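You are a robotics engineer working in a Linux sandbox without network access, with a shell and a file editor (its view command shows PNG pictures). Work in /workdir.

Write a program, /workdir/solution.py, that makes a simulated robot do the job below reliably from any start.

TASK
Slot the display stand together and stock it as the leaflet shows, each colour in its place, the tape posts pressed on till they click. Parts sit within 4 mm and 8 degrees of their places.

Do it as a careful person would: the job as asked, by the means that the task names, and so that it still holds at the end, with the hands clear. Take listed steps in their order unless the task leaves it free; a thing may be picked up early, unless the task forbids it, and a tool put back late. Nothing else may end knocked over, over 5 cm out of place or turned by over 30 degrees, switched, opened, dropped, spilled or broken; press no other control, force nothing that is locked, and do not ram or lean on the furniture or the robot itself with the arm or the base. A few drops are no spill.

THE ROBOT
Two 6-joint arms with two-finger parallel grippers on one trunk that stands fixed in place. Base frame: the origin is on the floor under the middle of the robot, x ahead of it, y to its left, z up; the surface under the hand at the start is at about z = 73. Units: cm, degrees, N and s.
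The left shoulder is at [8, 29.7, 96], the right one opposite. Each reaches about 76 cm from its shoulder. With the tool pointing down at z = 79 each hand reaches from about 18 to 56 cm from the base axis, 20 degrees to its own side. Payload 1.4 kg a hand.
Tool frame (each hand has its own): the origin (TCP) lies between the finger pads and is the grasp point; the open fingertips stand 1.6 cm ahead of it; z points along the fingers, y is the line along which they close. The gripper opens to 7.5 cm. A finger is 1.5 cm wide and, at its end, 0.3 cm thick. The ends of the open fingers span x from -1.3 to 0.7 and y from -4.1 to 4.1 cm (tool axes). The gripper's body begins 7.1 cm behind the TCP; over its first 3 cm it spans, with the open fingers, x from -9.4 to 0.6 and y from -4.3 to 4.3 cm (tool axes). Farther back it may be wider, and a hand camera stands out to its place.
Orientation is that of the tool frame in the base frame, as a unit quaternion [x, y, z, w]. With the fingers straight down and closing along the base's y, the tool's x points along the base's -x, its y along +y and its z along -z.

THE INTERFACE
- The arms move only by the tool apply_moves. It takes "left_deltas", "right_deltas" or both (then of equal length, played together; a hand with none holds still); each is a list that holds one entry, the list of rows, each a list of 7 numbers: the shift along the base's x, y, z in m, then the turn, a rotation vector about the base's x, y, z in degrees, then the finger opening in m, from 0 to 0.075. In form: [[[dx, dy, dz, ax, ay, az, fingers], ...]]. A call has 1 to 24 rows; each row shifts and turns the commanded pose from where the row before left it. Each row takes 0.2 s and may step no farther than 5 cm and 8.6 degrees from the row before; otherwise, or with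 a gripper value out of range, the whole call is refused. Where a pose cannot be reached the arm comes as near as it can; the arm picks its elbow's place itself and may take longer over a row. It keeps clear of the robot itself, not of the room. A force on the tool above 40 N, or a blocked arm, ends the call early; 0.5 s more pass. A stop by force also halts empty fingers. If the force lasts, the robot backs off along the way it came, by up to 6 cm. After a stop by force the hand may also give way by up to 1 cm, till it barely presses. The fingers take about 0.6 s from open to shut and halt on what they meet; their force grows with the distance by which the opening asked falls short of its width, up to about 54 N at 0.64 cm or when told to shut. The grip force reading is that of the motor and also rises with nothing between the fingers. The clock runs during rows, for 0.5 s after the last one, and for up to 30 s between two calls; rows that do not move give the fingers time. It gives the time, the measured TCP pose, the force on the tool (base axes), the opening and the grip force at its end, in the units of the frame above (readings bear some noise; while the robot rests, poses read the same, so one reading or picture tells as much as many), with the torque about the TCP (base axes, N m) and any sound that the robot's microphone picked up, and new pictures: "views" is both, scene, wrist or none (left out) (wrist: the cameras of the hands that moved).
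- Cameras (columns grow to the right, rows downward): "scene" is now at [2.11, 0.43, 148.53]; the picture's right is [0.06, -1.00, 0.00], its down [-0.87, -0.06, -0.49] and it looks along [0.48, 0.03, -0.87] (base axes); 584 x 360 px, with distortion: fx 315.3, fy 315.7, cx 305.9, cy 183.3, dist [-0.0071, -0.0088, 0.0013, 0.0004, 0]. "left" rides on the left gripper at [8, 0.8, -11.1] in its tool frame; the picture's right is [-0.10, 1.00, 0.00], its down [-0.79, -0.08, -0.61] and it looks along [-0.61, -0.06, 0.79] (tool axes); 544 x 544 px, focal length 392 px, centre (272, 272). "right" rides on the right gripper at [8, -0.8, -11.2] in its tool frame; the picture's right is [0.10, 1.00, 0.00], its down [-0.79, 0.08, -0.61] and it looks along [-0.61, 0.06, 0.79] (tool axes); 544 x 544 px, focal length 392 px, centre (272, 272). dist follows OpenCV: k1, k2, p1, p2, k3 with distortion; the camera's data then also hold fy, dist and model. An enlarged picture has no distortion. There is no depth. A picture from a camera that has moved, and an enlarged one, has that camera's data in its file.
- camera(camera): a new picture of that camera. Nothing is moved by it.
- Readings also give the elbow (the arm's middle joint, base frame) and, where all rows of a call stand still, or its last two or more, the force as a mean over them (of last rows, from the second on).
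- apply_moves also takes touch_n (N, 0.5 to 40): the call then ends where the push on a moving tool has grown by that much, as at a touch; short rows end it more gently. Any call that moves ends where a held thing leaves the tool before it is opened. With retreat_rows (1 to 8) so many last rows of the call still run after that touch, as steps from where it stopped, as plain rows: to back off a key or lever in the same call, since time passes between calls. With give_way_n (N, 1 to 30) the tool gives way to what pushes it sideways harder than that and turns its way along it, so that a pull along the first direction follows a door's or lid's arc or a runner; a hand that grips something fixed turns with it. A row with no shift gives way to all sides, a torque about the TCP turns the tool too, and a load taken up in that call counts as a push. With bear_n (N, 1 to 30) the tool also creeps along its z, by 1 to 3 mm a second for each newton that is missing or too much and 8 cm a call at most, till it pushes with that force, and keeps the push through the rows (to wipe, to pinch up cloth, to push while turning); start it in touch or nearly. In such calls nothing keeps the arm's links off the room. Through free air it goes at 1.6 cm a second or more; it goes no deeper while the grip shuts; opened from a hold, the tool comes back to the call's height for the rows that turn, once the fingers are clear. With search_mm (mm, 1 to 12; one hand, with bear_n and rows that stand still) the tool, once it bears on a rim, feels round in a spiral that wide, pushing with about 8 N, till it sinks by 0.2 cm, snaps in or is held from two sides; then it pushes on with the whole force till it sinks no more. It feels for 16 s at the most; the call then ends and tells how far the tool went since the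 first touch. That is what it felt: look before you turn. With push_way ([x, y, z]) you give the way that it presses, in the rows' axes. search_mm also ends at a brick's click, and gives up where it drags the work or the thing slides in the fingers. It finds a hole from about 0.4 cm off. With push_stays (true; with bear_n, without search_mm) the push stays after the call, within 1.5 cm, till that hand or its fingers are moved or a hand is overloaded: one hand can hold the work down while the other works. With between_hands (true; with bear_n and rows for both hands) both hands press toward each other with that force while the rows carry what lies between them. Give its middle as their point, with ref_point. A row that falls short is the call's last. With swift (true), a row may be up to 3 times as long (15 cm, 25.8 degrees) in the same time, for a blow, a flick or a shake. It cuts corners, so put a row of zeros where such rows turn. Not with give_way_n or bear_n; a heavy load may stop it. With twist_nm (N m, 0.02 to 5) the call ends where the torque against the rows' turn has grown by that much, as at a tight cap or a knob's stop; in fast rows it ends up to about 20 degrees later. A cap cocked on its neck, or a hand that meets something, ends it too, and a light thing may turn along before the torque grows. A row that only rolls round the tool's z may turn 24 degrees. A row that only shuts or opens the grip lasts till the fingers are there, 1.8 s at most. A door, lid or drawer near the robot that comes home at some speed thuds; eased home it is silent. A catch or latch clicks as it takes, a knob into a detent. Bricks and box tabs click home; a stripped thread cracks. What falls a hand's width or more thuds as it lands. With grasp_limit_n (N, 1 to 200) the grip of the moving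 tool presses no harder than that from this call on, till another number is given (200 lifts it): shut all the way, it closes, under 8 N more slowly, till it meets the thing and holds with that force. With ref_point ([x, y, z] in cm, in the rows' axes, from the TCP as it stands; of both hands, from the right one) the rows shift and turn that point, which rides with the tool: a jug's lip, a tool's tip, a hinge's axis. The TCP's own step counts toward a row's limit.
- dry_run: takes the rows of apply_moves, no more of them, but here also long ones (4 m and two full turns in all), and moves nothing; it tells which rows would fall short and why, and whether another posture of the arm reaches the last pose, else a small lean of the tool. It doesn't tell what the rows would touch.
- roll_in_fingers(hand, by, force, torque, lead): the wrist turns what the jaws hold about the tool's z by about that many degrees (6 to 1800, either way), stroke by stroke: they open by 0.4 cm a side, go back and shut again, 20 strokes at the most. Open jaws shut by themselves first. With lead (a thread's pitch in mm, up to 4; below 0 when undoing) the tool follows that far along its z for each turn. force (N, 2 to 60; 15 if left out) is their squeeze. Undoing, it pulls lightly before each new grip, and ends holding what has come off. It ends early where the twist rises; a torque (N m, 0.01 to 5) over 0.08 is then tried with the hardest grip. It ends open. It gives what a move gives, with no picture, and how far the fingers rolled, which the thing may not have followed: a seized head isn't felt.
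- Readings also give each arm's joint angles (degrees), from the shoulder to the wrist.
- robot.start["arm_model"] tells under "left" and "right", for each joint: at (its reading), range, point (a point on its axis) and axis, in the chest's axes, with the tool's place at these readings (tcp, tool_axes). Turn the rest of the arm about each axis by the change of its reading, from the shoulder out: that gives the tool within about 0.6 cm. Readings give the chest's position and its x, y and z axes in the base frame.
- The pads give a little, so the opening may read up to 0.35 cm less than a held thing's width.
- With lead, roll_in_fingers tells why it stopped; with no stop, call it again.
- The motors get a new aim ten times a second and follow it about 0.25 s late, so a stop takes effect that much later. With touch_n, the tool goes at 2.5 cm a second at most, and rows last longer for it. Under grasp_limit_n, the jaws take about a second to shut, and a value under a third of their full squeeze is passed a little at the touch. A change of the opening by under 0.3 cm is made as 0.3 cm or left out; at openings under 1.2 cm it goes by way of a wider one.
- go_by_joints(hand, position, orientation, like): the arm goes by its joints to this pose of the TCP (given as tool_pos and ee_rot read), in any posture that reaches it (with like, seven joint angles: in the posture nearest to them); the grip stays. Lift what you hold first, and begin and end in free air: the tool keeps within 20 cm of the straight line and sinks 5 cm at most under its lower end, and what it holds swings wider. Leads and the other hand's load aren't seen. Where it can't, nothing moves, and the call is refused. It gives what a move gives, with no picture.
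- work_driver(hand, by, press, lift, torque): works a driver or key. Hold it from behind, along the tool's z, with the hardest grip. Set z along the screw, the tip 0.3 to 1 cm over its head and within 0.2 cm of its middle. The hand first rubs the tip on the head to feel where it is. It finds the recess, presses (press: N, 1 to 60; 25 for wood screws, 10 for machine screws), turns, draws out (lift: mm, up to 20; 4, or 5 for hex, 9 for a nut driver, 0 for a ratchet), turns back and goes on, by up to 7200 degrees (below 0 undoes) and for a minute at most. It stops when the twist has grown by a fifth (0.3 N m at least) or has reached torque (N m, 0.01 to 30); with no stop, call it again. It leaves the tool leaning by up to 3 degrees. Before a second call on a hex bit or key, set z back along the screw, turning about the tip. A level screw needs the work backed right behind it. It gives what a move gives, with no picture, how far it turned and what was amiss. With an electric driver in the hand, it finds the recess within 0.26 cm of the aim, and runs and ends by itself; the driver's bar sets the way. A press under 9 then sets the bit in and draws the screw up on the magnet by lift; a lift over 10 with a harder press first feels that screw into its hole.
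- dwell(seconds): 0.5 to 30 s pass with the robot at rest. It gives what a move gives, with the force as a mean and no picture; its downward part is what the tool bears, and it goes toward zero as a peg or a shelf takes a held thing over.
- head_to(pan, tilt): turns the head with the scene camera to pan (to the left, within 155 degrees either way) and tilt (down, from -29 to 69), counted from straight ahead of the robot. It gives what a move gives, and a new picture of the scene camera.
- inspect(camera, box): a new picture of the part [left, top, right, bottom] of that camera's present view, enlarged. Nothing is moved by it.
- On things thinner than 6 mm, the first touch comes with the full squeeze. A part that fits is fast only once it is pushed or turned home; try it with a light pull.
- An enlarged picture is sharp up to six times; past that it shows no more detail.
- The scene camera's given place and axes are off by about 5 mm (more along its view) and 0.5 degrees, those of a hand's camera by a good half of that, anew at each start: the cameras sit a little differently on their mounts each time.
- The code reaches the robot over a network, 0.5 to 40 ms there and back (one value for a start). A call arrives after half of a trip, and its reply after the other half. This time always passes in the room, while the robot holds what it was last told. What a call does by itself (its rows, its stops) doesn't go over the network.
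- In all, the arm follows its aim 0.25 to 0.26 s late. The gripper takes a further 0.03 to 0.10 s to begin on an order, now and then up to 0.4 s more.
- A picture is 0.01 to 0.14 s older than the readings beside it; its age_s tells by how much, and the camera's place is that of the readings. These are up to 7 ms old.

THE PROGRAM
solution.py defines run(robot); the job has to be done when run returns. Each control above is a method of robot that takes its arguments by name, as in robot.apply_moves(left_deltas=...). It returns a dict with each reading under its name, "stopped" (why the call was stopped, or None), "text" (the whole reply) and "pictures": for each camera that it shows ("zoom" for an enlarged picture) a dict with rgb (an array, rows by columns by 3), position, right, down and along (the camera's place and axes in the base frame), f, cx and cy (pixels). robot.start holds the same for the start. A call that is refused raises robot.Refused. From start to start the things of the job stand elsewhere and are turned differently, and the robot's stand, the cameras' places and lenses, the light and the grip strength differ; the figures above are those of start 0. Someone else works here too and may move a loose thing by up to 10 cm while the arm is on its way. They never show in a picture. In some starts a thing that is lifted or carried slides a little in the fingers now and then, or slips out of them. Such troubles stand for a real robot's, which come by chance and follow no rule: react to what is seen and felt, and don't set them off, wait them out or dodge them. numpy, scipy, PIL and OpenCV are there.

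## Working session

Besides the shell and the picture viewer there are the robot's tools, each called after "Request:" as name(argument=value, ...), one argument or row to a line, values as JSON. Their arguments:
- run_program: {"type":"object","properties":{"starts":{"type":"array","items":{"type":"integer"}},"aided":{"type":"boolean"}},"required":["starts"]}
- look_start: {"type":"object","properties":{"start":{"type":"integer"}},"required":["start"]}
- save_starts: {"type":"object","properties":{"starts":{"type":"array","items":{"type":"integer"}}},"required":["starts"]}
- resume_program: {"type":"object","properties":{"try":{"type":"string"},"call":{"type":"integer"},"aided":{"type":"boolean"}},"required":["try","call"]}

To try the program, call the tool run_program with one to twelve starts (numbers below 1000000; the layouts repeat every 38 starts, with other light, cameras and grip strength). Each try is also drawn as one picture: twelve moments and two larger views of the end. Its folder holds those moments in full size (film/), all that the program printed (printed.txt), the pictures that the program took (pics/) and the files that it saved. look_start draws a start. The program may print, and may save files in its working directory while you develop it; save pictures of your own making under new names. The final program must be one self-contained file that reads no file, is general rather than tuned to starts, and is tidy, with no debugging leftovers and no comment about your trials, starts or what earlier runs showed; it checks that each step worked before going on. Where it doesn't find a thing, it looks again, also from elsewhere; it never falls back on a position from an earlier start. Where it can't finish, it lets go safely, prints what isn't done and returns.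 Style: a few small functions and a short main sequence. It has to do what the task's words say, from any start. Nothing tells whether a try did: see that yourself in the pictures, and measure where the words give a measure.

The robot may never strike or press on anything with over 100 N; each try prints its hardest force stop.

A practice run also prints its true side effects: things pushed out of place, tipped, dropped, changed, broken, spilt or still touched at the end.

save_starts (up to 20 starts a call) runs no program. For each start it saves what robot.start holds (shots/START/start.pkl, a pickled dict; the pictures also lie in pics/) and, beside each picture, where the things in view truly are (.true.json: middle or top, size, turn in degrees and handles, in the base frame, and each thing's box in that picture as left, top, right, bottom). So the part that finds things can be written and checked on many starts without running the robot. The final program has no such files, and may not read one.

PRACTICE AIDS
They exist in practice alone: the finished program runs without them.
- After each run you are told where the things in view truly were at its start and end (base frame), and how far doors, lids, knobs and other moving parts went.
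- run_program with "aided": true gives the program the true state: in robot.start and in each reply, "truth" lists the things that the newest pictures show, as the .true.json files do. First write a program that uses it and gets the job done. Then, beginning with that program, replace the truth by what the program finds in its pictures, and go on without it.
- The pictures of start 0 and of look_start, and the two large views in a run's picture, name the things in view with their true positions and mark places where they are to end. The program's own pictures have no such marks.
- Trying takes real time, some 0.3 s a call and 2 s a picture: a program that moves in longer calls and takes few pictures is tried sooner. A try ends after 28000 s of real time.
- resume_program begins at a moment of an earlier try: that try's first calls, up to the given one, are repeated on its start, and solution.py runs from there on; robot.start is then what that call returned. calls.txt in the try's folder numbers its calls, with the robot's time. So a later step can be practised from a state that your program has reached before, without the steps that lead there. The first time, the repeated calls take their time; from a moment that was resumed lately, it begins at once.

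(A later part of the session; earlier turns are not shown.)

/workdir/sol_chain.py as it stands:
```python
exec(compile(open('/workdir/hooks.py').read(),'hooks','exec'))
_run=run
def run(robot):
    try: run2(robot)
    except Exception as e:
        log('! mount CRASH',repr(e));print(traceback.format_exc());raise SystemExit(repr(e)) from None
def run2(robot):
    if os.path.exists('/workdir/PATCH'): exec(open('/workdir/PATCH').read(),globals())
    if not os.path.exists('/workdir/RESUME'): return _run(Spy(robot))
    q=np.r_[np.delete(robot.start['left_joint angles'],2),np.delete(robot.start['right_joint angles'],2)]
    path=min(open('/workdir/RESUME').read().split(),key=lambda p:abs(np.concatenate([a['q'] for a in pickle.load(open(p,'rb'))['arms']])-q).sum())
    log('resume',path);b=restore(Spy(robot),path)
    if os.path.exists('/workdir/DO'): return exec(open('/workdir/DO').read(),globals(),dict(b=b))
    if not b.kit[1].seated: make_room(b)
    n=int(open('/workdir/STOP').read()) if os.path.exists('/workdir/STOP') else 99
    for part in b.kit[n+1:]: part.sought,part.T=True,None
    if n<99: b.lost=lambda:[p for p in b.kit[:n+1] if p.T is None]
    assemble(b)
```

Request:
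run_program(
  starts=[217,231,238,239,240,241,242,243,244,245,246,247],
)

```text
start 217: the program ran to its end; ended at 1757 s after 1032 calls; force stops 0; side effects: none; picture: runs/060_start217/film.png
truly, at the start (base frame, cm): stand base middle [44.6, 8.8, 73.9], turned -89.0 degrees; stepped side middle [53.0, 37.8, 83.5], turned -110.0 degrees; stepped side middle [51.3, 33.1, 83.5], turned -110.0 degrees; header sign middle [49.1, 28.6, 76.4], turned -20.0 degrees; stand shelf middle [46.2, -16.0, 73.5], turned 0.0 degrees; stand shelf middle [45.8, -24.8, 73.5], turned 6.0 degrees; stand shelf middle [46.2, -8.0, 74.0], turned 0.0 degrees; washi tape roll middle [30.4, -16.8, 73.7], turned 179.0 degrees; flower stamp middle [28.2, 12.3, 74.2], turned -168.0 degrees; washi tape roll middle [23.2, -15.1, 73.7], turned -49.0 degrees; flower stamp middle [28.5, 27.4, 74.2], turned -51.0 degrees; washi tape roll middle [29.0, -6.9, 73.7], turned 5.0 degrees; flower stamp middle [30.4, 34.0, 74.2], turned -6.0 degrees; glitter jar middle [26.7, 0.2, 74.9], turned -175.0 degrees; glitter jar middle [24.9, 5.6, 74.9], turned -114.0 degrees; glitter jar middle [34.1, 24.5, 74.9], turned 49.0 degrees
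truly, at the end (base frame, cm): stand base middle [42.7, 9.6, 73.9], turned -80.0 degrees; stepped side middle [41.7, 19.1, 83.5], turned -80.0 degrees; stepped side middle [44.8, 0.3, 83.5], turned -80.0 degrees; header sign middle [51.1, 11.0, 92.5], turned -81.0 degrees; stand shelf middle [36.8, 8.6, 78.0], turned 99.0 degrees; stand shelf middle [42.0, 9.5, 81.5], turned 100.0 degrees; stand shelf middle [47.2, 10.4, 85.5], turned -81.0 degrees; washi tape roll middle [46.3, 15.9, 86.2], turned -112.0 degrees; flower stamp middle [35.9, 14.1, 79.1], turned 100.0 degrees; washi tape roll middle [47.3, 10.4, 86.2], turned 112.0 degrees; flower stamp middle [36.8, 8.6, 79.1], turned 10.0 degrees; washi tape roll middle [48.1, 4.9, 86.2], turned 45.0 degrees; flower stamp middle [37.7, 3.1, 79.1], turned -80.0 degrees; glitter jar middle [40.9, 16.1, 83.3], turned -45.0 degrees; glitter jar middle [41.7, 11.7, 83.3], turned 164.0 degrees; glitter jar middle [42.4, 7.4, 83.3], turned 149.0 degrees
The stand is assembled and stocked.

start 231: the program ran to its end; ended at 1822 s after 1103 calls; force stops 0; side effects: none; picture: runs/060_start231/film.png
truly, at the start (base frame, cm): stand base middle [51.5, 9.5, 73.9], turned -90.0 degrees; stepped side middle [61.0, 37.7, 83.5], turned -73.0 degrees; stepped side middle [62.5, 33.0, 83.5], turned -73.0 degrees; header sign middle [63.4, 28.0, 76.4], turned 17.0 degrees; stand shelf middle [50.3, -15.7, 73.5], turned 1.0 degrees; stand shelf middle [51.2, -24.0, 73.5], turned 0.0 degrees; stand shelf middle [48.5, -7.1, 74.0], turned -1.0 degrees; washi tape roll middle [32.9, 10.9, 73.7], turned -102.0 degrees; flower stamp middle [44.2, 25.0, 74.2], turned -15.0 degrees; washi tape roll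 middle [29.1, -29.1, 73.7], turned -43.0 degrees; flower stamp middle [35.7, 28.9, 74.2], turned 163.0 degrees; washi tape roll middle [27.9, -1.4, 73.7], turned -119.0 degrees; flower stamp middle [46.5, 32.5, 74.2], turned -148.0 degrees; glitter jar middle [36.6, 23.4, 74.9], turned 114.0 degrees; glitter jar middle [47.7, 38.5, 74.9], turned 96.0 degrees; glitter jar middle [31.3, 23.3, 74.9], turned 73.0 degrees
truly, at the end (base frame, cm): stand base middle [41.5, 10.6, 73.9], turned -89.0 degrees; stepped side middle [41.9, 20.1, 83.5], turned -89.0 degrees; stepped side middle [42.3, 1.1, 83.5], turned -89.0 degrees; header sign middle [50.0, 10.8, 92.5], turned -88.0 degrees; stand shelf middle [35.5, 10.5, 78.0], turned 91.0 degrees; stand shelf middle [40.8, 10.6, 81.5], turned 91.0 degrees; stand shelf middle [46.1, 10.7, 85.5], turned -88.0 degrees; washi tape roll middle [45.9, 16.3, 86.2], turned -129.0 degrees; flower stamp middle [35.4, 16.2, 79.1], turned 1.0 degrees; washi tape roll middle [46.1, 10.6, 86.2], turned -41.0 degrees; flower stamp middle [35.6, 10.6, 79.1], turned 92.0 degrees; washi tape roll middle [46.3, 5.2, 86.2], turned -27.0 degrees; flower stamp middle [35.7, 5.0, 79.1], turned -88.0 degrees; glitter jar middle [40.7, 17.3, 83.3], turned -154.0 degrees; glitter jar middle [40.8, 12.9, 83.3], turned 172.0 degrees; glitter jar middle [40.9, 8.5, 83.3], turned 28.0 degrees
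The stand is assembled and stocked.

start 238: the program ran to its end; ended at 1956 s after 1163 calls; force stops 0; side effects: none; picture: runs/060_start238/film.png
truly, at the start (base frame, cm): stand base middle [61.1, 3.6, 73.9], turned -88.0 degrees; stepped side middle [66.8, 29.6, 83.5], turned -95.0 degrees; header sign middle [65.8, 24.7, 76.4], turned -5.0 degrees; stand shelf middle [61.0, -20.7, 73.5], turned 2.0 degrees; stand shelf middle [58.0, -30.1, 73.5], turned -11.0 degrees; stand shelf middle [61.2, -13.0, 74.0], turned 0.0 degrees; washi tape roll middle [43.3, -16.6, 73.7], turned 89.0 degrees; flower stamp middle [42.8, 11.9, 74.2], turned -103.0 degrees; washi tape roll middle [41.5, -32.5, 73.7], turned 88.0 degrees; flower stamp middle [49.6, 22.1, 74.2], turned -34.0 degrees; washi tape roll middle [41.2, -1.3, 73.7], turned -89.0 degrees; flower stamp middle [42.0, 18.5, 74.2], turned 0.0 degrees; glitter jar middle [42.3, -9.5, 74.9], turned 70.0 degrees; glitter jar middle [46.9, 34.4, 74.9], turned 17.0 degrees; glitter jar middle [44.5, 24.8, 74.9], turned 93.0 degrees; glitter jar middle [38.5, 32.2, 74.9], turned 112.0 degrees
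truly, at the end (base frame, cm): stand base middle [44.7, 4.7, 73.9], turned -81.0 degrees; stepped side middle [43.8, 14.1, 83.5], turned -81.0 degrees; stepped side middle [46.9, -4.6, 83.5], turned -81.0 degrees; header sign middle [53.1, 6.1, 92.5], turned -81.0 degrees; stand shelf middle [38.9, 3.7, 78.0], turned 99.0 degrees; stand shelf middle [44.1, 4.5, 81.5], turned 99.0 degrees; stand shelf middle [49.3, 5.4, 85.5], turned 99.0 degrees; washi tape roll middle [48.3, 11.0, 86.2], turned 83.0 degrees; flower stamp middle [38.0, 9.2, 79.1], turned -171.0 degrees; washi tape roll middle [49.2, 5.4, 86.2], turned -157.0 degrees; flower stamp middle [38.9, 3.7, 79.1], turned 9.0 degrees; washi tape roll middle [50.1, -0.1, 86.2], turned -111.0 degrees; flower stamp middle [39.7, -1.8, 79.1], turned 99.0 degrees; glitter jar middle [43.0, 11.0, 83.3], turned 139.0 degrees; glitter jar middle [43.8, 6.8, 83.3], turned -3.0 degrees; glitter jar middle [44.5, 2.4, 83.3], turned -167.0 degrees
The stand is assembled and stocked.

start 239: the program ran to its end; ended at 1763 s after 1046 calls; force stops 0; side effects: none; picture: runs/060_start239/film.png
truly, at the start (base frame, cm): stand base middle [51.5, -5.5, 73.9], turned -90.0 degrees; stepped side middle [58.0, 24.6, 83.5], turned -96.0 degrees; stepped side middle [57.4, 19.6, 83.5], turned -96.0 degrees; header sign middle [56.3, 14.7, 76.4], turned -6.0 degrees; stand shelf middle [51.2, -31.0, 73.5], turned 0.0 degrees; stand shelf middle [51.0, -40.9, 73.5], turned -7.0 degrees; stand shelf middle [51.2, -23.0, 74.0], turned 0.0 degrees; washi tape roll middle [35.8, -8.8, 73.7], turned 90.0 degrees; flower stamp middle [33.7, 4.2, 74.2], turned -128.0 degrees; washi tape roll middle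 [34.3, -33.3, 73.7], turned -124.0 degrees; flower stamp middle [28.9, 13.4, 74.2], turned -97.0 degrees; washi tape roll middle [29.5, -21.8, 73.7], turned 12.0 degrees; flower stamp middle [39.0, 25.7, 74.2], turned -34.0 degrees; glitter jar middle [33.6, -1.7, 74.9], turned 24.0 degrees; glitter jar middle [39.4, 16.9, 74.9], turned 157.0 degrees; glitter jar middle [29.8, -10.7, 74.9], turned -23.0 degrees
truly, at the end (base frame, cm): stand base middle [44.3, -6.4, 73.9], turned -92.0 degrees; stepped side middle [45.2, 3.1, 83.5], turned -92.0 degrees; stepped side middle [44.6, -15.9, 83.5], turned -92.0 degrees; header sign middle [52.8, -6.7, 92.5], turned -92.0 degrees; stand shelf middle [38.4, -6.2, 78.0], turned 88.0 degrees; stand shelf middle [43.7, -6.4, 81.5], turned 88.0 degrees; stand shelf middle [49.0, -6.6, 85.5], turned 88.0 degrees; washi tape roll middle [49.2, -1.0, 86.2], turned 13.0 degrees; flower stamp middle [38.5, -0.6, 79.1], turned -2.0 degrees; washi tape roll middle [48.9, -6.6, 86.2], turned -11.0 degrees; flower stamp middle [38.4, -6.2, 79.1], turned 177.0 degrees; washi tape roll middle [48.8, -12.2, 86.2], turned -95.0 degrees; flower stamp middle [38.2, -11.8, 79.1], turned -93.0 degrees; glitter jar middle [43.8, 0.2, 83.3], turned 38.0 degrees; glitter jar middle [43.8, -4.2, 83.3], turned 126.0 degrees; glitter jar middle [43.7, -8.6, 83.3], turned 81.0 degrees
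The stand is assembled and stocked.

start 240: the program ran to its end; ended at 1930 s after 1113 calls; force stops 0; side effects: none; picture: runs/060_start240/film.png
truly, at the start (base frame, cm): stand base middle [55.8, -5.9, 73.9], turned -87.0 degrees; stepped side middle [59.5, 22.1, 83.5], turned -100.0 degrees; stepped side middle [58.6, 17.2, 83.5], turned -100.0 degrees; header sign middle [57.3, 12.3, 76.4], turned -10.0 degrees; stand shelf middle [56.2, -31.0, 73.5], turned 0.0 degrees; stand shelf middle [52.6, -38.2, 73.5], turned -2.0 degrees; stand shelf middle [56.2, -23.0, 74.0], turned 0.0 degrees; washi tape roll middle [35.5, -26.4, 73.7], turned 3.0 degrees; flower stamp middle [34.7, -19.0, 74.2], turned 77.0 degrees; washi tape roll middle [35.1, -43.2, 73.7], turned 45.0 degrees; flower stamp middle [38.5, 10.7, 74.2], turned 16.0 degrees; washi tape roll middle [36.8, -35.8, 73.7], turned -93.0 degrees; flower stamp middle [42.1, 20.4, 74.2], turned 46.0 degrees; glitter jar middle [34.3, 22.0, 74.9], turned -59.0 degrees; glitter jar middle [39.6, 28.8, 74.9], turned -8.0 degrees; glitter jar middle [35.0, -12.5, 74.9], turned -38.0 degrees
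truly, at the end (base frame, cm): stand base middle [42.5, -6.0, 73.9], turned -91.0 degrees; stepped side middle [43.2, 3.5, 83.5], turned -91.0 degrees; stepped side middle [43.0, -15.5, 83.5], turned -91.0 degrees; header sign middle [51.0, -6.1, 92.5], turned -91.0 degrees; stand shelf middle [36.5, -5.9, 78.0], turned 89.0 degrees; stand shelf middle [41.8, -6.0, 81.5], turned 89.0 degrees; stand shelf middle [47.1, -6.1, 85.5], turned 89.0 degrees; washi tape roll middle [47.2, -0.5, 86.2], turned 107.0 degrees; flower stamp middle [36.6, -0.3, 79.1], turned -1.0 degrees; washi tape roll middle [47.0, -6.1, 86.2], turned 164.0 degrees; flower stamp middle [36.5, -5.9, 79.1], turned 90.0 degrees; washi tape roll middle [47.0, -11.7, 86.2], turned -6.0 degrees; flower stamp middle [36.4, -11.5, 79.1], turned -2.0 degrees; glitter jar middle [42.0, 0.6, 83.3], turned -135.0 degrees; glitter jar middle [41.9, -3.8, 83.3], turned 82.0 degrees; glitter jar middle [41.9, -8.2, 83.3], turned -128.0 degrees
The stand is assembled and stocked.

start 241: the program ran to its end; ended at 1823 s after 1079 calls; force stops 0; side effects: none; picture: runs/060_start241/film.png
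truly, at the start (base frame, cm): stand base middle [50.0, 4.4, 73.9], turned -91.0 degrees; stepped side middle [51.1, 32.3, 83.5], turned -78.0 degrees; stepped side middle [52.1, 27.4, 83.5], turned -78.0 degrees; header sign middle [52.6, 22.4, 76.4], turned 12.0 degrees; stand shelf middle [51.2, -21.0, 73.5], turned 0.0 degrees; stand shelf middle [50.9, -29.7, 73.5], turned 6.0 degrees; stand shelf middle [50.2, -13.3, 74.0], turned -1.0 degrees; washi tape roll middle [34.1, -13.6, 73.7], turned 149.0 degrees; flower stamp middle [33.7, 13.3, 74.2], turned -8.0 degrees; washi tape roll middle [30.9, -26.6, 73.7], turned 173.0 degrees; flower stamp middle [37.9, 25.0, 74.2], turned 20.0 degrees; washi tape roll middle [35.9, -6.5, 73.7], turned 175.0 degrees; flower stamp middle [34.4, 18.8, 74.2], turned -26.0 degrees; glitter jar middle [29.1, 19.0, 74.9], turned 27.0 degrees; glitter jar middle [34.4, 30.8, 74.9], turned 93.0 degrees; glitter jar middle [29.2, -7.2, 74.9], turned -121.0 degrees
truly, at the end (base frame, cm): stand base middle [43.1, 3.0, 73.9], turned -90.0 degrees; stepped side middle [43.6, 12.6, 83.5], turned -90.0 degrees; stepped side middle [43.7, -6.5, 83.5], turned -90.0 degrees; header sign middle [51.6, 3.1, 92.5], turned -90.0 degrees; stand shelf middle [37.1, 3.0, 78.0], turned 90.0 degrees; stand shelf middle [42.4, 3.1, 81.5], turned 90.0 degrees; stand shelf middle [47.7, 3.1, 85.5], turned 90.0 degrees; washi tape roll middle [47.6, 8.7, 86.2], turned -119.0 degrees; flower stamp middle [37.0, 8.7, 79.1], turned 90.0 degrees; washi tape roll middle [47.6, 3.1, 86.2], turned 172.0 degrees; flower stamp middle [37.1, 3.0, 79.1], turned 92.0 degrees; washi tape roll middle [47.7, -2.6, 86.2], turned -124.0 degrees; flower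 stamp middle [37.1, -2.5, 79.1], turned -90.0 degrees; glitter jar middle [42.4, 9.7, 83.3], turned -19.0 degrees; glitter jar middle [42.3, 5.3, 83.3], turned 49.0 degrees; glitter jar middle [42.4, 0.9, 83.3], turned -1.0 degrees
The stand is assembled and stocked.

start 242: the program ran to its end; ended at 1885 s after 1088 calls; force stops 0; side effects: none; picture: runs/060_start242/film.png
truly, at the start (base frame, cm): stand base middle [59.7, -3.7, 73.9], turned -84.0 degrees; stepped side middle [68.9, 25.4, 83.5], turned -91.0 degrees; stepped side middle [68.8, 20.4, 83.5], turned -91.0 degrees; header sign middle [68.1, 15.4, 76.4], turned -1.0 degrees; stand shelf middle [61.0, -32.1, 73.5], turned 1.0 degrees; stand shelf middle [57.9, -42.8, 73.5], turned 6.0 degrees; stand shelf middle [59.8, -23.4, 74.0], turned 3.0 degrees; washi tape roll middle [43.3, -27.1, 73.7], turned -63.0 degrees; flower stamp middle [51.3, 13.2, 74.2], turned -102.0 degrees; washi tape roll middle [41.2, -42.4, 73.7], turned 17.0 degrees; flower stamp middle [54.7, 21.4, 74.2], turned -103.0 degrees; washi tape roll middle [38.0, -12.6, 73.7], turned 105.0 degrees; flower stamp middle [48.3, 21.4, 74.2], turned 165.0 degrees; glitter jar middle [40.6, 26.3, 74.9], turned -70.0 degrees; glitter jar middle [38.6, -3.8, 74.9], turned -30.0 degrees; glitter jar middle [37.1, 19.8, 74.9], turned 67.0 degrees
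truly, at the end (base frame, cm): stand base middle [47.5, -4.2, 73.9], turned -86.0 degrees; stepped side middle [47.5, 5.3, 83.5], turned -86.0 degrees; stepped side middle [48.7, -13.7, 83.5], turned -86.0 degrees; header sign middle [56.0, -3.7, 92.5], turned -86.0 degrees; stand shelf middle [41.6, -4.6, 78.0], turned 94.0 degrees; stand shelf middle [46.9, -4.2, 81.5], turned 94.0 degrees; stand shelf middle [52.1, -4.0, 85.5], turned 94.0 degrees; washi tape roll middle [51.8, 1.6, 86.2], turned 48.0 degrees; flower stamp middle [41.2, 1.1, 79.1], turned -87.0 degrees; washi tape roll middle [52.2, -4.0, 86.2], turned 125.0 degrees; flower stamp middle [41.6, -4.6, 79.1], turned -85.0 degrees; washi tape roll middle [52.4, -9.6, 86.2], turned 34.0 degrees; flower stamp middle [41.9, -10.2, 79.1], turned -87.0 degrees; glitter jar middle [46.4, 2.4, 83.3], turned -6.0 degrees; glitter jar middle [46.8, -2.1, 83.3], turned 109.0 degrees; glitter jar middle [47.0, -6.5, 83.3], turned 42.0 degrees
The stand is assembled and stocked.

start 243: the program ran to its end; ended at 1948 s after 1167 calls; force stops 0; side effects: none; picture: runs/060_start243/film.png
truly, at the start (base frame, cm): stand base middle [51.5, 4.5, 73.9], turned -90.0 degrees; stepped side middle [53.0, 32.9, 83.5], turned -83.0 degrees; stepped side middle [53.6, 27.9, 83.5], turned -83.0 degrees; header sign middle [53.6, 22.9, 76.4], turned 7.0 degrees; stand shelf middle [51.2, -21.0, 73.5], turned 0.0 degrees; stand shelf middle [50.7, -29.6, 73.5], turned -3.0 degrees; stand shelf middle [51.2, -13.0, 74.0], turned 0.0 degrees; washi tape roll middle [27.8, -30.8, 73.7], turned -87.0 degrees; flower stamp middle [30.2, 16.2, 74.2], turned -137.0 degrees; washi tape roll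 middle [34.6, -13.2, 73.7], turned -141.0 degrees; flower stamp middle [36.8, 29.4, 74.2], turned -108.0 degrees; washi tape roll middle [36.6, -4.5, 73.7], turned 75.0 degrees; flower stamp middle [37.4, 10.5, 74.2], turned 51.0 degrees; glitter jar middle [30.4, 29.0, 74.9], turned -59.0 degrees; glitter jar middle [31.9, 36.9, 74.9], turned 140.0 degrees; glitter jar middle [38.1, 4.0, 74.9], turned 78.0 degrees
truly, at the end (base frame, cm): stand base middle [44.4, 4.5, 73.9], turned -89.0 degrees; stepped side middle [44.9, 14.1, 83.5], turned -89.0 degrees; stepped side middle [45.1, -4.9, 83.5], turned -90.0 degrees; header sign middle [52.9, 4.7, 92.5], turned -89.0 degrees; stand shelf middle [38.4, 4.5, 78.0], turned 91.0 degrees; stand shelf middle [43.7, 4.5, 81.5], turned 90.0 degrees; stand shelf middle [49.0, 4.6, 85.5], turned 91.0 degrees; washi tape roll middle [49.0, 10.1, 86.2], turned 17.0 degrees; flower stamp middle [38.3, 10.2, 79.1], turned 90.0 degrees; washi tape roll middle [49.0, 4.6, 86.2], turned -107.0 degrees; flower stamp middle [38.4, 4.5, 79.1], turned -178.0 degrees; washi tape roll middle [49.0, -1.0, 86.2], turned 150.0 degrees; flower stamp middle [38.5, -1.0, 79.1], turned 90.0 degrees; glitter jar middle [43.7, 11.1, 83.3], turned -88.0 degrees; glitter jar middle [43.7, 6.8, 83.3], turned -145.0 degrees; glitter jar middle [43.8, 2.4, 83.3], turned 65.0 degrees
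The stand is assembled and stocked.

start 244: the program ran to its end; ended at 1912 s after 1135 calls; force stops 0; side effects: none; picture: runs/060_start244/film.png
truly, at the start (base frame, cm): stand base middle [61.3, -11.3, 73.9], turned -92.0 degrees; stepped side middle [66.8, 19.4, 83.5], turned -95.0 degrees; stepped side middle [66.3, 14.4, 83.5], turned -95.0 degrees; header sign middle [65.3, 9.5, 76.4], turned -5.0 degrees; stand shelf middle [61.2, -36.0, 73.5], turned 0.0 degrees; stand shelf middle [61.2, -44.0, 73.5], turned 0.0 degrees; stand shelf middle [60.8, -29.3, 74.0], turned 0.0 degrees; washi tape roll middle [44.4, -34.1, 73.7], turned -7.0 degrees; flower stamp middle [45.8, -17.2, 74.2], turned -51.0 degrees; washi tape roll middle [41.9, -48.2, 73.7], turned 15.0 degrees; flower stamp middle [46.5, 12.7, 74.2], turned 71.0 degrees; washi tape roll middle [41.9, -26.9, 73.7], turned 112.0 degrees; flower stamp middle [49.7, 6.3, 74.2], turned 85.0 degrees; glitter jar middle [39.8, 7.8, 74.9], turned 33.0 degrees; glitter jar middle [43.1, 20.4, 74.9], turned -88.0 degrees; glitter jar middle [39.9, -3.9, 74.9], turned 10.0 degrees
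truly, at the end (base frame, cm): stand base middle [45.2, -8.4, 73.9], turned -85.0 degrees; stepped side middle [45.0, 1.1, 83.5], turned -85.0 degrees; stepped side middle [46.6, -17.8, 83.5], turned -85.0 degrees; header sign middle [53.7, -7.7, 92.5], turned -85.0 degrees; stand shelf middle [39.3, -8.8, 78.0], turned 95.0 degrees; stand shelf middle [44.6, -8.4, 81.5], turned 95.0 degrees; stand shelf middle [49.8, -8.0, 85.5], turned 95.0 degrees; washi tape roll middle [49.3, -2.5, 86.2], turned 120.0 degrees; flower stamp middle [38.8, -3.3, 79.1], turned -86.0 degrees; washi tape roll middle [49.8, -8.0, 86.2], turned 125.0 degrees; flower stamp middle [39.3, -8.9, 79.1], turned -176.0 degrees; washi tape roll middle [50.3, -13.6, 86.2], turned -107.0 degrees; flower stamp middle [39.7, -14.4, 79.1], turned -176.0 degrees; glitter jar middle [44.0, -1.8, 83.3], turned 113.0 degrees; glitter jar middle [44.4, -6.3, 83.3], turned -127.0 degrees; glitter jar middle [44.7, -10.7, 83.3], turned 105.0 degrees
The stand is assembled and stocked.

start 245: the program ran to its end; ended at 1830 s after 1072 calls; force stops 0; side effects: none; picture: runs/060_start245/film.png
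truly, at the start (base frame, cm): stand base middle [56.2, -1.4, 73.9], turned -93.0 degrees; stepped side middle [63.6, 28.1, 83.5], turned -101.0 degrees; stepped side middle [62.6, 23.2, 83.5], turned -101.0 degrees; header sign middle [61.1, 18.4, 76.4], turned -11.0 degrees; stand shelf middle [56.2, -26.0, 73.5], turned 0.0 degrees; stand shelf middle [56.2, -34.0, 73.5], turned 0.0 degrees; stand shelf middle [56.2, -18.0, 74.0], turned 0.0 degrees; washi tape roll middle [39.3, -18.4, 73.7], turned -146.0 degrees; flower stamp middle [46.5, 24.4, 74.2], turned -161.0 degrees; washi tape roll middle [37.4, -30.7, 73.7], turned -173.0 degrees; flower stamp middle [48.6, 30.9, 74.2], turned -83.0 degrees; washi tape roll middle [35.6, -7.5, 73.7], turned -2.0 degrees; flower stamp middle [41.3, 25.2, 74.2], turned -76.0 degrees; glitter jar middle [40.1, 17.8, 74.9], turned -4.0 degrees; glitter jar middle [34.3, 28.3, 74.9], turned -74.0 degrees; glitter jar middle [32.9, 2.9, 74.9], turned -43.0 degrees
truly, at the end (base frame, cm): stand base middle [41.9, -1.3, 73.9], turned -90.0 degrees; stepped side middle [42.5, 8.2, 83.5], turned -90.0 degrees; stepped side middle [42.4, -10.8, 83.5], turned -91.0 degrees; header sign middle [50.3, -1.4, 92.5], turned -91.0 degrees; stand shelf middle [35.8, -1.2, 78.0], turned 90.0 degrees; stand shelf middle [41.2, -1.3, 81.5], turned 90.0 degrees; stand shelf middle [46.4, -1.4, 85.5], turned 90.0 degrees; washi tape roll middle [46.5, 4.2, 86.2], turned 153.0 degrees; flower stamp middle [35.9, 4.4, 79.1], turned 179.0 degrees; washi tape roll middle [46.4, -1.4, 86.2], turned -69.0 degrees; flower stamp middle [35.9, -1.2, 79.1], turned -89.0 degrees; washi tape roll middle [46.4, -7.0, 86.2], turned 44.0 degrees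; flower stamp middle [35.8, -6.8, 79.1], turned -1.0 degrees; glitter jar middle [41.2, 5.3, 83.3], turned 85.0 degrees; glitter jar middle [41.3, 0.8, 83.3], turned -105.0 degrees; glitter jar middle [41.2, -3.6, 83.3], turned 17.0 degrees
The stand is assembled and stocked.

start 246: the program ran to its end; ended at 1850 s after 1064 calls; force stops 0; side effects: none; picture: runs/060_start246/film.png
truly, at the start (base frame, cm): stand base middle [56.5, 4.5, 73.9], turned -90.0 degrees; stepped side middle [58.1, 35.1, 83.5], turned -93.0 degrees; stepped side middle [57.9, 30.1, 83.5], turned -93.0 degrees; header sign middle [57.1, 25.1, 76.4], turned -3.0 degrees; stand shelf middle [56.2, -21.0, 73.5], turned 0.0 degrees; stand shelf middle [56.2, -29.0, 73.5], turned 0.0 degrees; stand shelf middle [56.2, -13.0, 74.0], turned 0.0 degrees; washi tape roll middle [37.1, -19.4, 73.7], turned 95.0 degrees; flower stamp middle [37.1, 35.7, 74.2], turned -82.0 degrees; washi tape roll middle [39.3, -29.1, 73.7], turned 72.0 degrees; flower stamp middle [37.2, 12.9, 74.2], turned 85.0 degrees; washi tape roll middle [35.4, 0.8, 73.7], turned 23.0 degrees; flower stamp middle [43.0, 10.1, 74.2], turned 17.0 degrees; glitter jar middle [41.0, 22.1, 74.9], turned -111.0 degrees; glitter jar middle [42.4, 35.7, 74.9], turned -79.0 degrees; glitter jar middle [42.7, 3.4, 74.9], turned 157.0 degrees
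truly, at the end (base frame, cm): stand base middle [41.8, 4.3, 73.9], turned -89.0 degrees; stepped side middle [42.3, 13.9, 83.5], turned -89.0 degrees; stepped side middle [42.5, -5.2, 83.5], turned -89.0 degrees; header sign middle [50.3, 4.4, 92.5], turned -89.0 degrees; stand shelf middle [35.8, 4.3, 78.0], turned 91.0 degrees; stand shelf middle [41.2, 4.4, 81.5], turned 91.0 degrees; stand shelf middle [46.4, 4.4, 85.5], turned 91.0 degrees; washi tape roll middle [46.3, 10.1, 86.2], turned 155.0 degrees; flower stamp middle [35.8, 9.9, 79.1], turned 180.0 degrees; washi tape roll middle [46.5, 4.4, 86.2], turned 177.0 degrees; flower stamp middle [35.8, 4.3, 79.1], turned -88.0 degrees; washi tape roll middle [46.5, -1.2, 86.2], turned -6.0 degrees; flower stamp middle [35.9, -1.3, 79.1], turned 90.0 degrees; glitter jar middle [41.1, 11.0, 83.3], turned 175.0 degrees; glitter jar middle [41.2, 6.5, 83.3], turned -123.0 degrees; glitter jar middle [41.2, 2.1, 83.3], turned 141.0 degrees
The stand is assembled and stocked.

start 247: the program ran to its end; ended at 1697 s after 1002 calls; force stops 0; side effects: none; picture: runs/060_start247/film.png
truly, at the start (base frame, cm): stand base middle [46.5, -0.5, 73.9], turned -90.0 degrees; stepped side middle [47.9, 29.7, 83.5], turned -85.0 degrees; stepped side middle [48.3, 24.7, 83.5], turned -85.0 degrees; header sign middle [48.2, 19.7, 76.4], turned 5.0 degrees; stand shelf middle [46.2, -26.0, 73.5], turned 0.0 degrees; stand shelf middle [46.2, -34.0, 73.5], turned 0.0 degrees; stand shelf middle [46.2, -18.0, 74.0], turned 0.0 degrees; washi tape roll middle [24.2, -23.8, 73.7], turned -100.0 degrees; flower stamp middle [32.2, 3.6, 74.2], turned -119.0 degrees; washi tape roll middle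 [28.7, -33.7, 73.7], turned -59.0 degrees; flower stamp middle [25.1, 2.8, 74.2], turned 69.0 degrees; washi tape roll middle [31.8, -2.7, 73.7], turned 168.0 degrees; flower stamp middle [30.0, 18.6, 74.2], turned 79.0 degrees; glitter jar middle [28.3, -11.3, 74.9], turned 34.0 degrees; glitter jar middle [34.4, 30.5, 74.9], turned 14.0 degrees; glitter jar middle [24.2, 9.6, 74.9], turned 33.0 degrees
truly, at the end (base frame, cm): stand base middle [42.3, -0.5, 73.9], turned -90.0 degrees; stepped side middle [42.9, 9.0, 83.5], turned -90.0 degrees; stepped side middle [42.9, -10.0, 83.5], turned -90.0 degrees; header sign middle [50.8, -0.5, 92.5], turned -90.0 degrees; stand shelf middle [36.3, -0.5, 78.0], turned 90.0 degrees; stand shelf middle [41.7, -0.5, 81.5], turned 90.0 degrees; stand shelf middle [46.9, -0.5, 85.5], turned 90.0 degrees; washi tape roll middle [46.9, 5.1, 86.2], turned -10.0 degrees; flower stamp middle [36.3, 5.1, 79.1], turned 90.0 degrees; washi tape roll middle [47.0, -0.4, 86.2], turned 62.0 degrees; flower stamp middle [36.4, -0.5, 79.1], turned -179.0 degrees; washi tape roll middle [47.0, -6.1, 86.2], turned 63.0 degrees; flower stamp middle [36.3, -6.1, 79.1], turned 1.0 degrees; glitter jar middle [41.6, 6.1, 83.3], turned 80.0 degrees; glitter jar middle [41.7, 1.6, 83.3], turned 120.0 degrees; glitter jar middle [41.7, -2.7, 83.3], turned -43.0 degrees
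The stand is assembled and stocked.
```

```bash
cd /workdir && python3 st.py 060 | head -80 && cat build.py && wc -l src/* && ls runs | tail -15
```

```text
start217 1032 calls 1209s: aside4 draw@129 risi lesi whsh pish yesh lepo mipo ripo tero piro puro reja goja grja blja orst blst test he@985:2/0
start231 1103 calls 1280s: aside5 draw@150 risi lesi whsh pish yesh lepo mipo ripo tero piro puro reja goja grja blja orst blst test he@984:13/0 
   1090 > press_home header
  
start238 1163 calls 1335s: aside7 draw@202 risi lesi whsh pish@381:1/5 yesh lepo mipo ripo tero piro puro reja goja grja blja orst blst test he@1114:2/0
start239 1046 calls 1198s: aside3 draw@108 risi lesi whsh pish@288:1/4 yesh lepo mipo 
   484 STOP stopped in row 5 (left hand): the arm was blocked
   ripo tero piro puro reja goja grja blja orst blst test he@999:2/0
start240 1113 calls 1265s: aside6 draw@178 risi lesi whsh pish yesh lepo mipo 
   558 look 9s orange stamp [ 7.5 -6.6 -0.3] stock 0.00
   ripo tero piro puro reja goja grja blja orst blst test he@1070:2/0
start241 1079 calls 1277s: aside3 draw@114 aside3 draw@139 risi lesi whsh pish 
   319 ! mount the pink shelf isn't where it was
   335 look 15s pink shelf [-1.5 4.7 -1.1] stock 0.00
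   pish yesh lepo mipo ripo tero piro puro reja goja grja blja orst blst test he@1035:2/0
start242 1088 calls 1262s: aside7 draw@192 risi lesi whsh pish yesh lepo mipo ripo tero piro puro reja goja grja blja orst blst test he@1042:2/0
start243 1167 calls 1336s: aside4 draw@138 risi lesi whsh pish yesh lepo mipo ripo tero tero@611:1/5 piro puro reja goja grja blja orst orst blst test he@1111:3/0
start244 1135 calls 1325s: aside8 draw@219 risi lesi whsh@343:1/4 pish yesh lepo mipo ripo tero piro puro reja goja grja blja orst blst test he@1090:2/0
start245 1072 calls 1257s: 
   108 ! set_aside the blue jar isn't where it was
   121 look 15s blue jar [-5. -3.6 0. ] stock 0.00
   aside5 draw@144 risi lesi whsh pish yesh lepo mipo ripo tero piro puro reja goja grja blja orst blst test he 
   1005 STOP stopped in row 12 (left hand): the held thing left the tool
   1005 ! mount stopped in row 12 (left hand): the held thing left the tool
   1017 look 6s header found [61.57 17.32 73.6 ] stock 0.10
   he@1017:3/0
start246 1064 calls 1276s: aside5 draw@162 
   191 look 14s base [0.2 0.4 0.4] teal stamp [-2.8 -2.4 0.8] stock 0.00
   risi lesi whsh pish yesh lepo mipo ripo tero piro puro reja goja grja blja orst blst test he@1015:2/0
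start247 1002 calls 1188s: aside2 draw@83 risi lesi whsh pish yesh lepo mipo ripo tero piro puro reja goja grja blja orst blst test he@954:2/0
import glob,sys,re
def source(): return '\n\n'.join(open(f).read() for f in sorted(glob.glob('/workdir/src/*.py')))
if __name__=='__main__':
    s=source()
    if 'dev' in sys.argv:
        d=open('/workdir/dev.py').read();h=open('/workdir/hooks.py').read();c=open('/workdir/sol_chain.py').read()
        s+='\nimport json,glob,pickle,time,sys\nfrom PIL import Image\nnp.set_printoptions(precision=2,suppress=True,linewidth=190)\n'+d[d.index('def draw'):d.index('def rect')]
        s+='\n'.join(h.split('\n')[2:])+'\n'.join(c.split('\n')[1:])
    open('/workdir/solution.py','w').write(s)
    59 src/a_geom.py
   287 src/c_fit.py
    55 src/d_kin.py
   110 src/d_parts.py
    87 src/e_survey.py
   275 src/f_arm.py
   116 src/g_room.py
   162 src/h_bench.py
   161 src/i_plan.py
   191 src/j_pick.py
   247 src/k_fit_in.py
    91 src/l_check.py
   128 src/m_main.py
  1969 total
059_start235
059_start236
059_start237
060_start217
060_start231
060_start238
060_start239
060_start240
060_start241
060_start242
060_start243
060_start244
060_start245
060_start246
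060_start247
```

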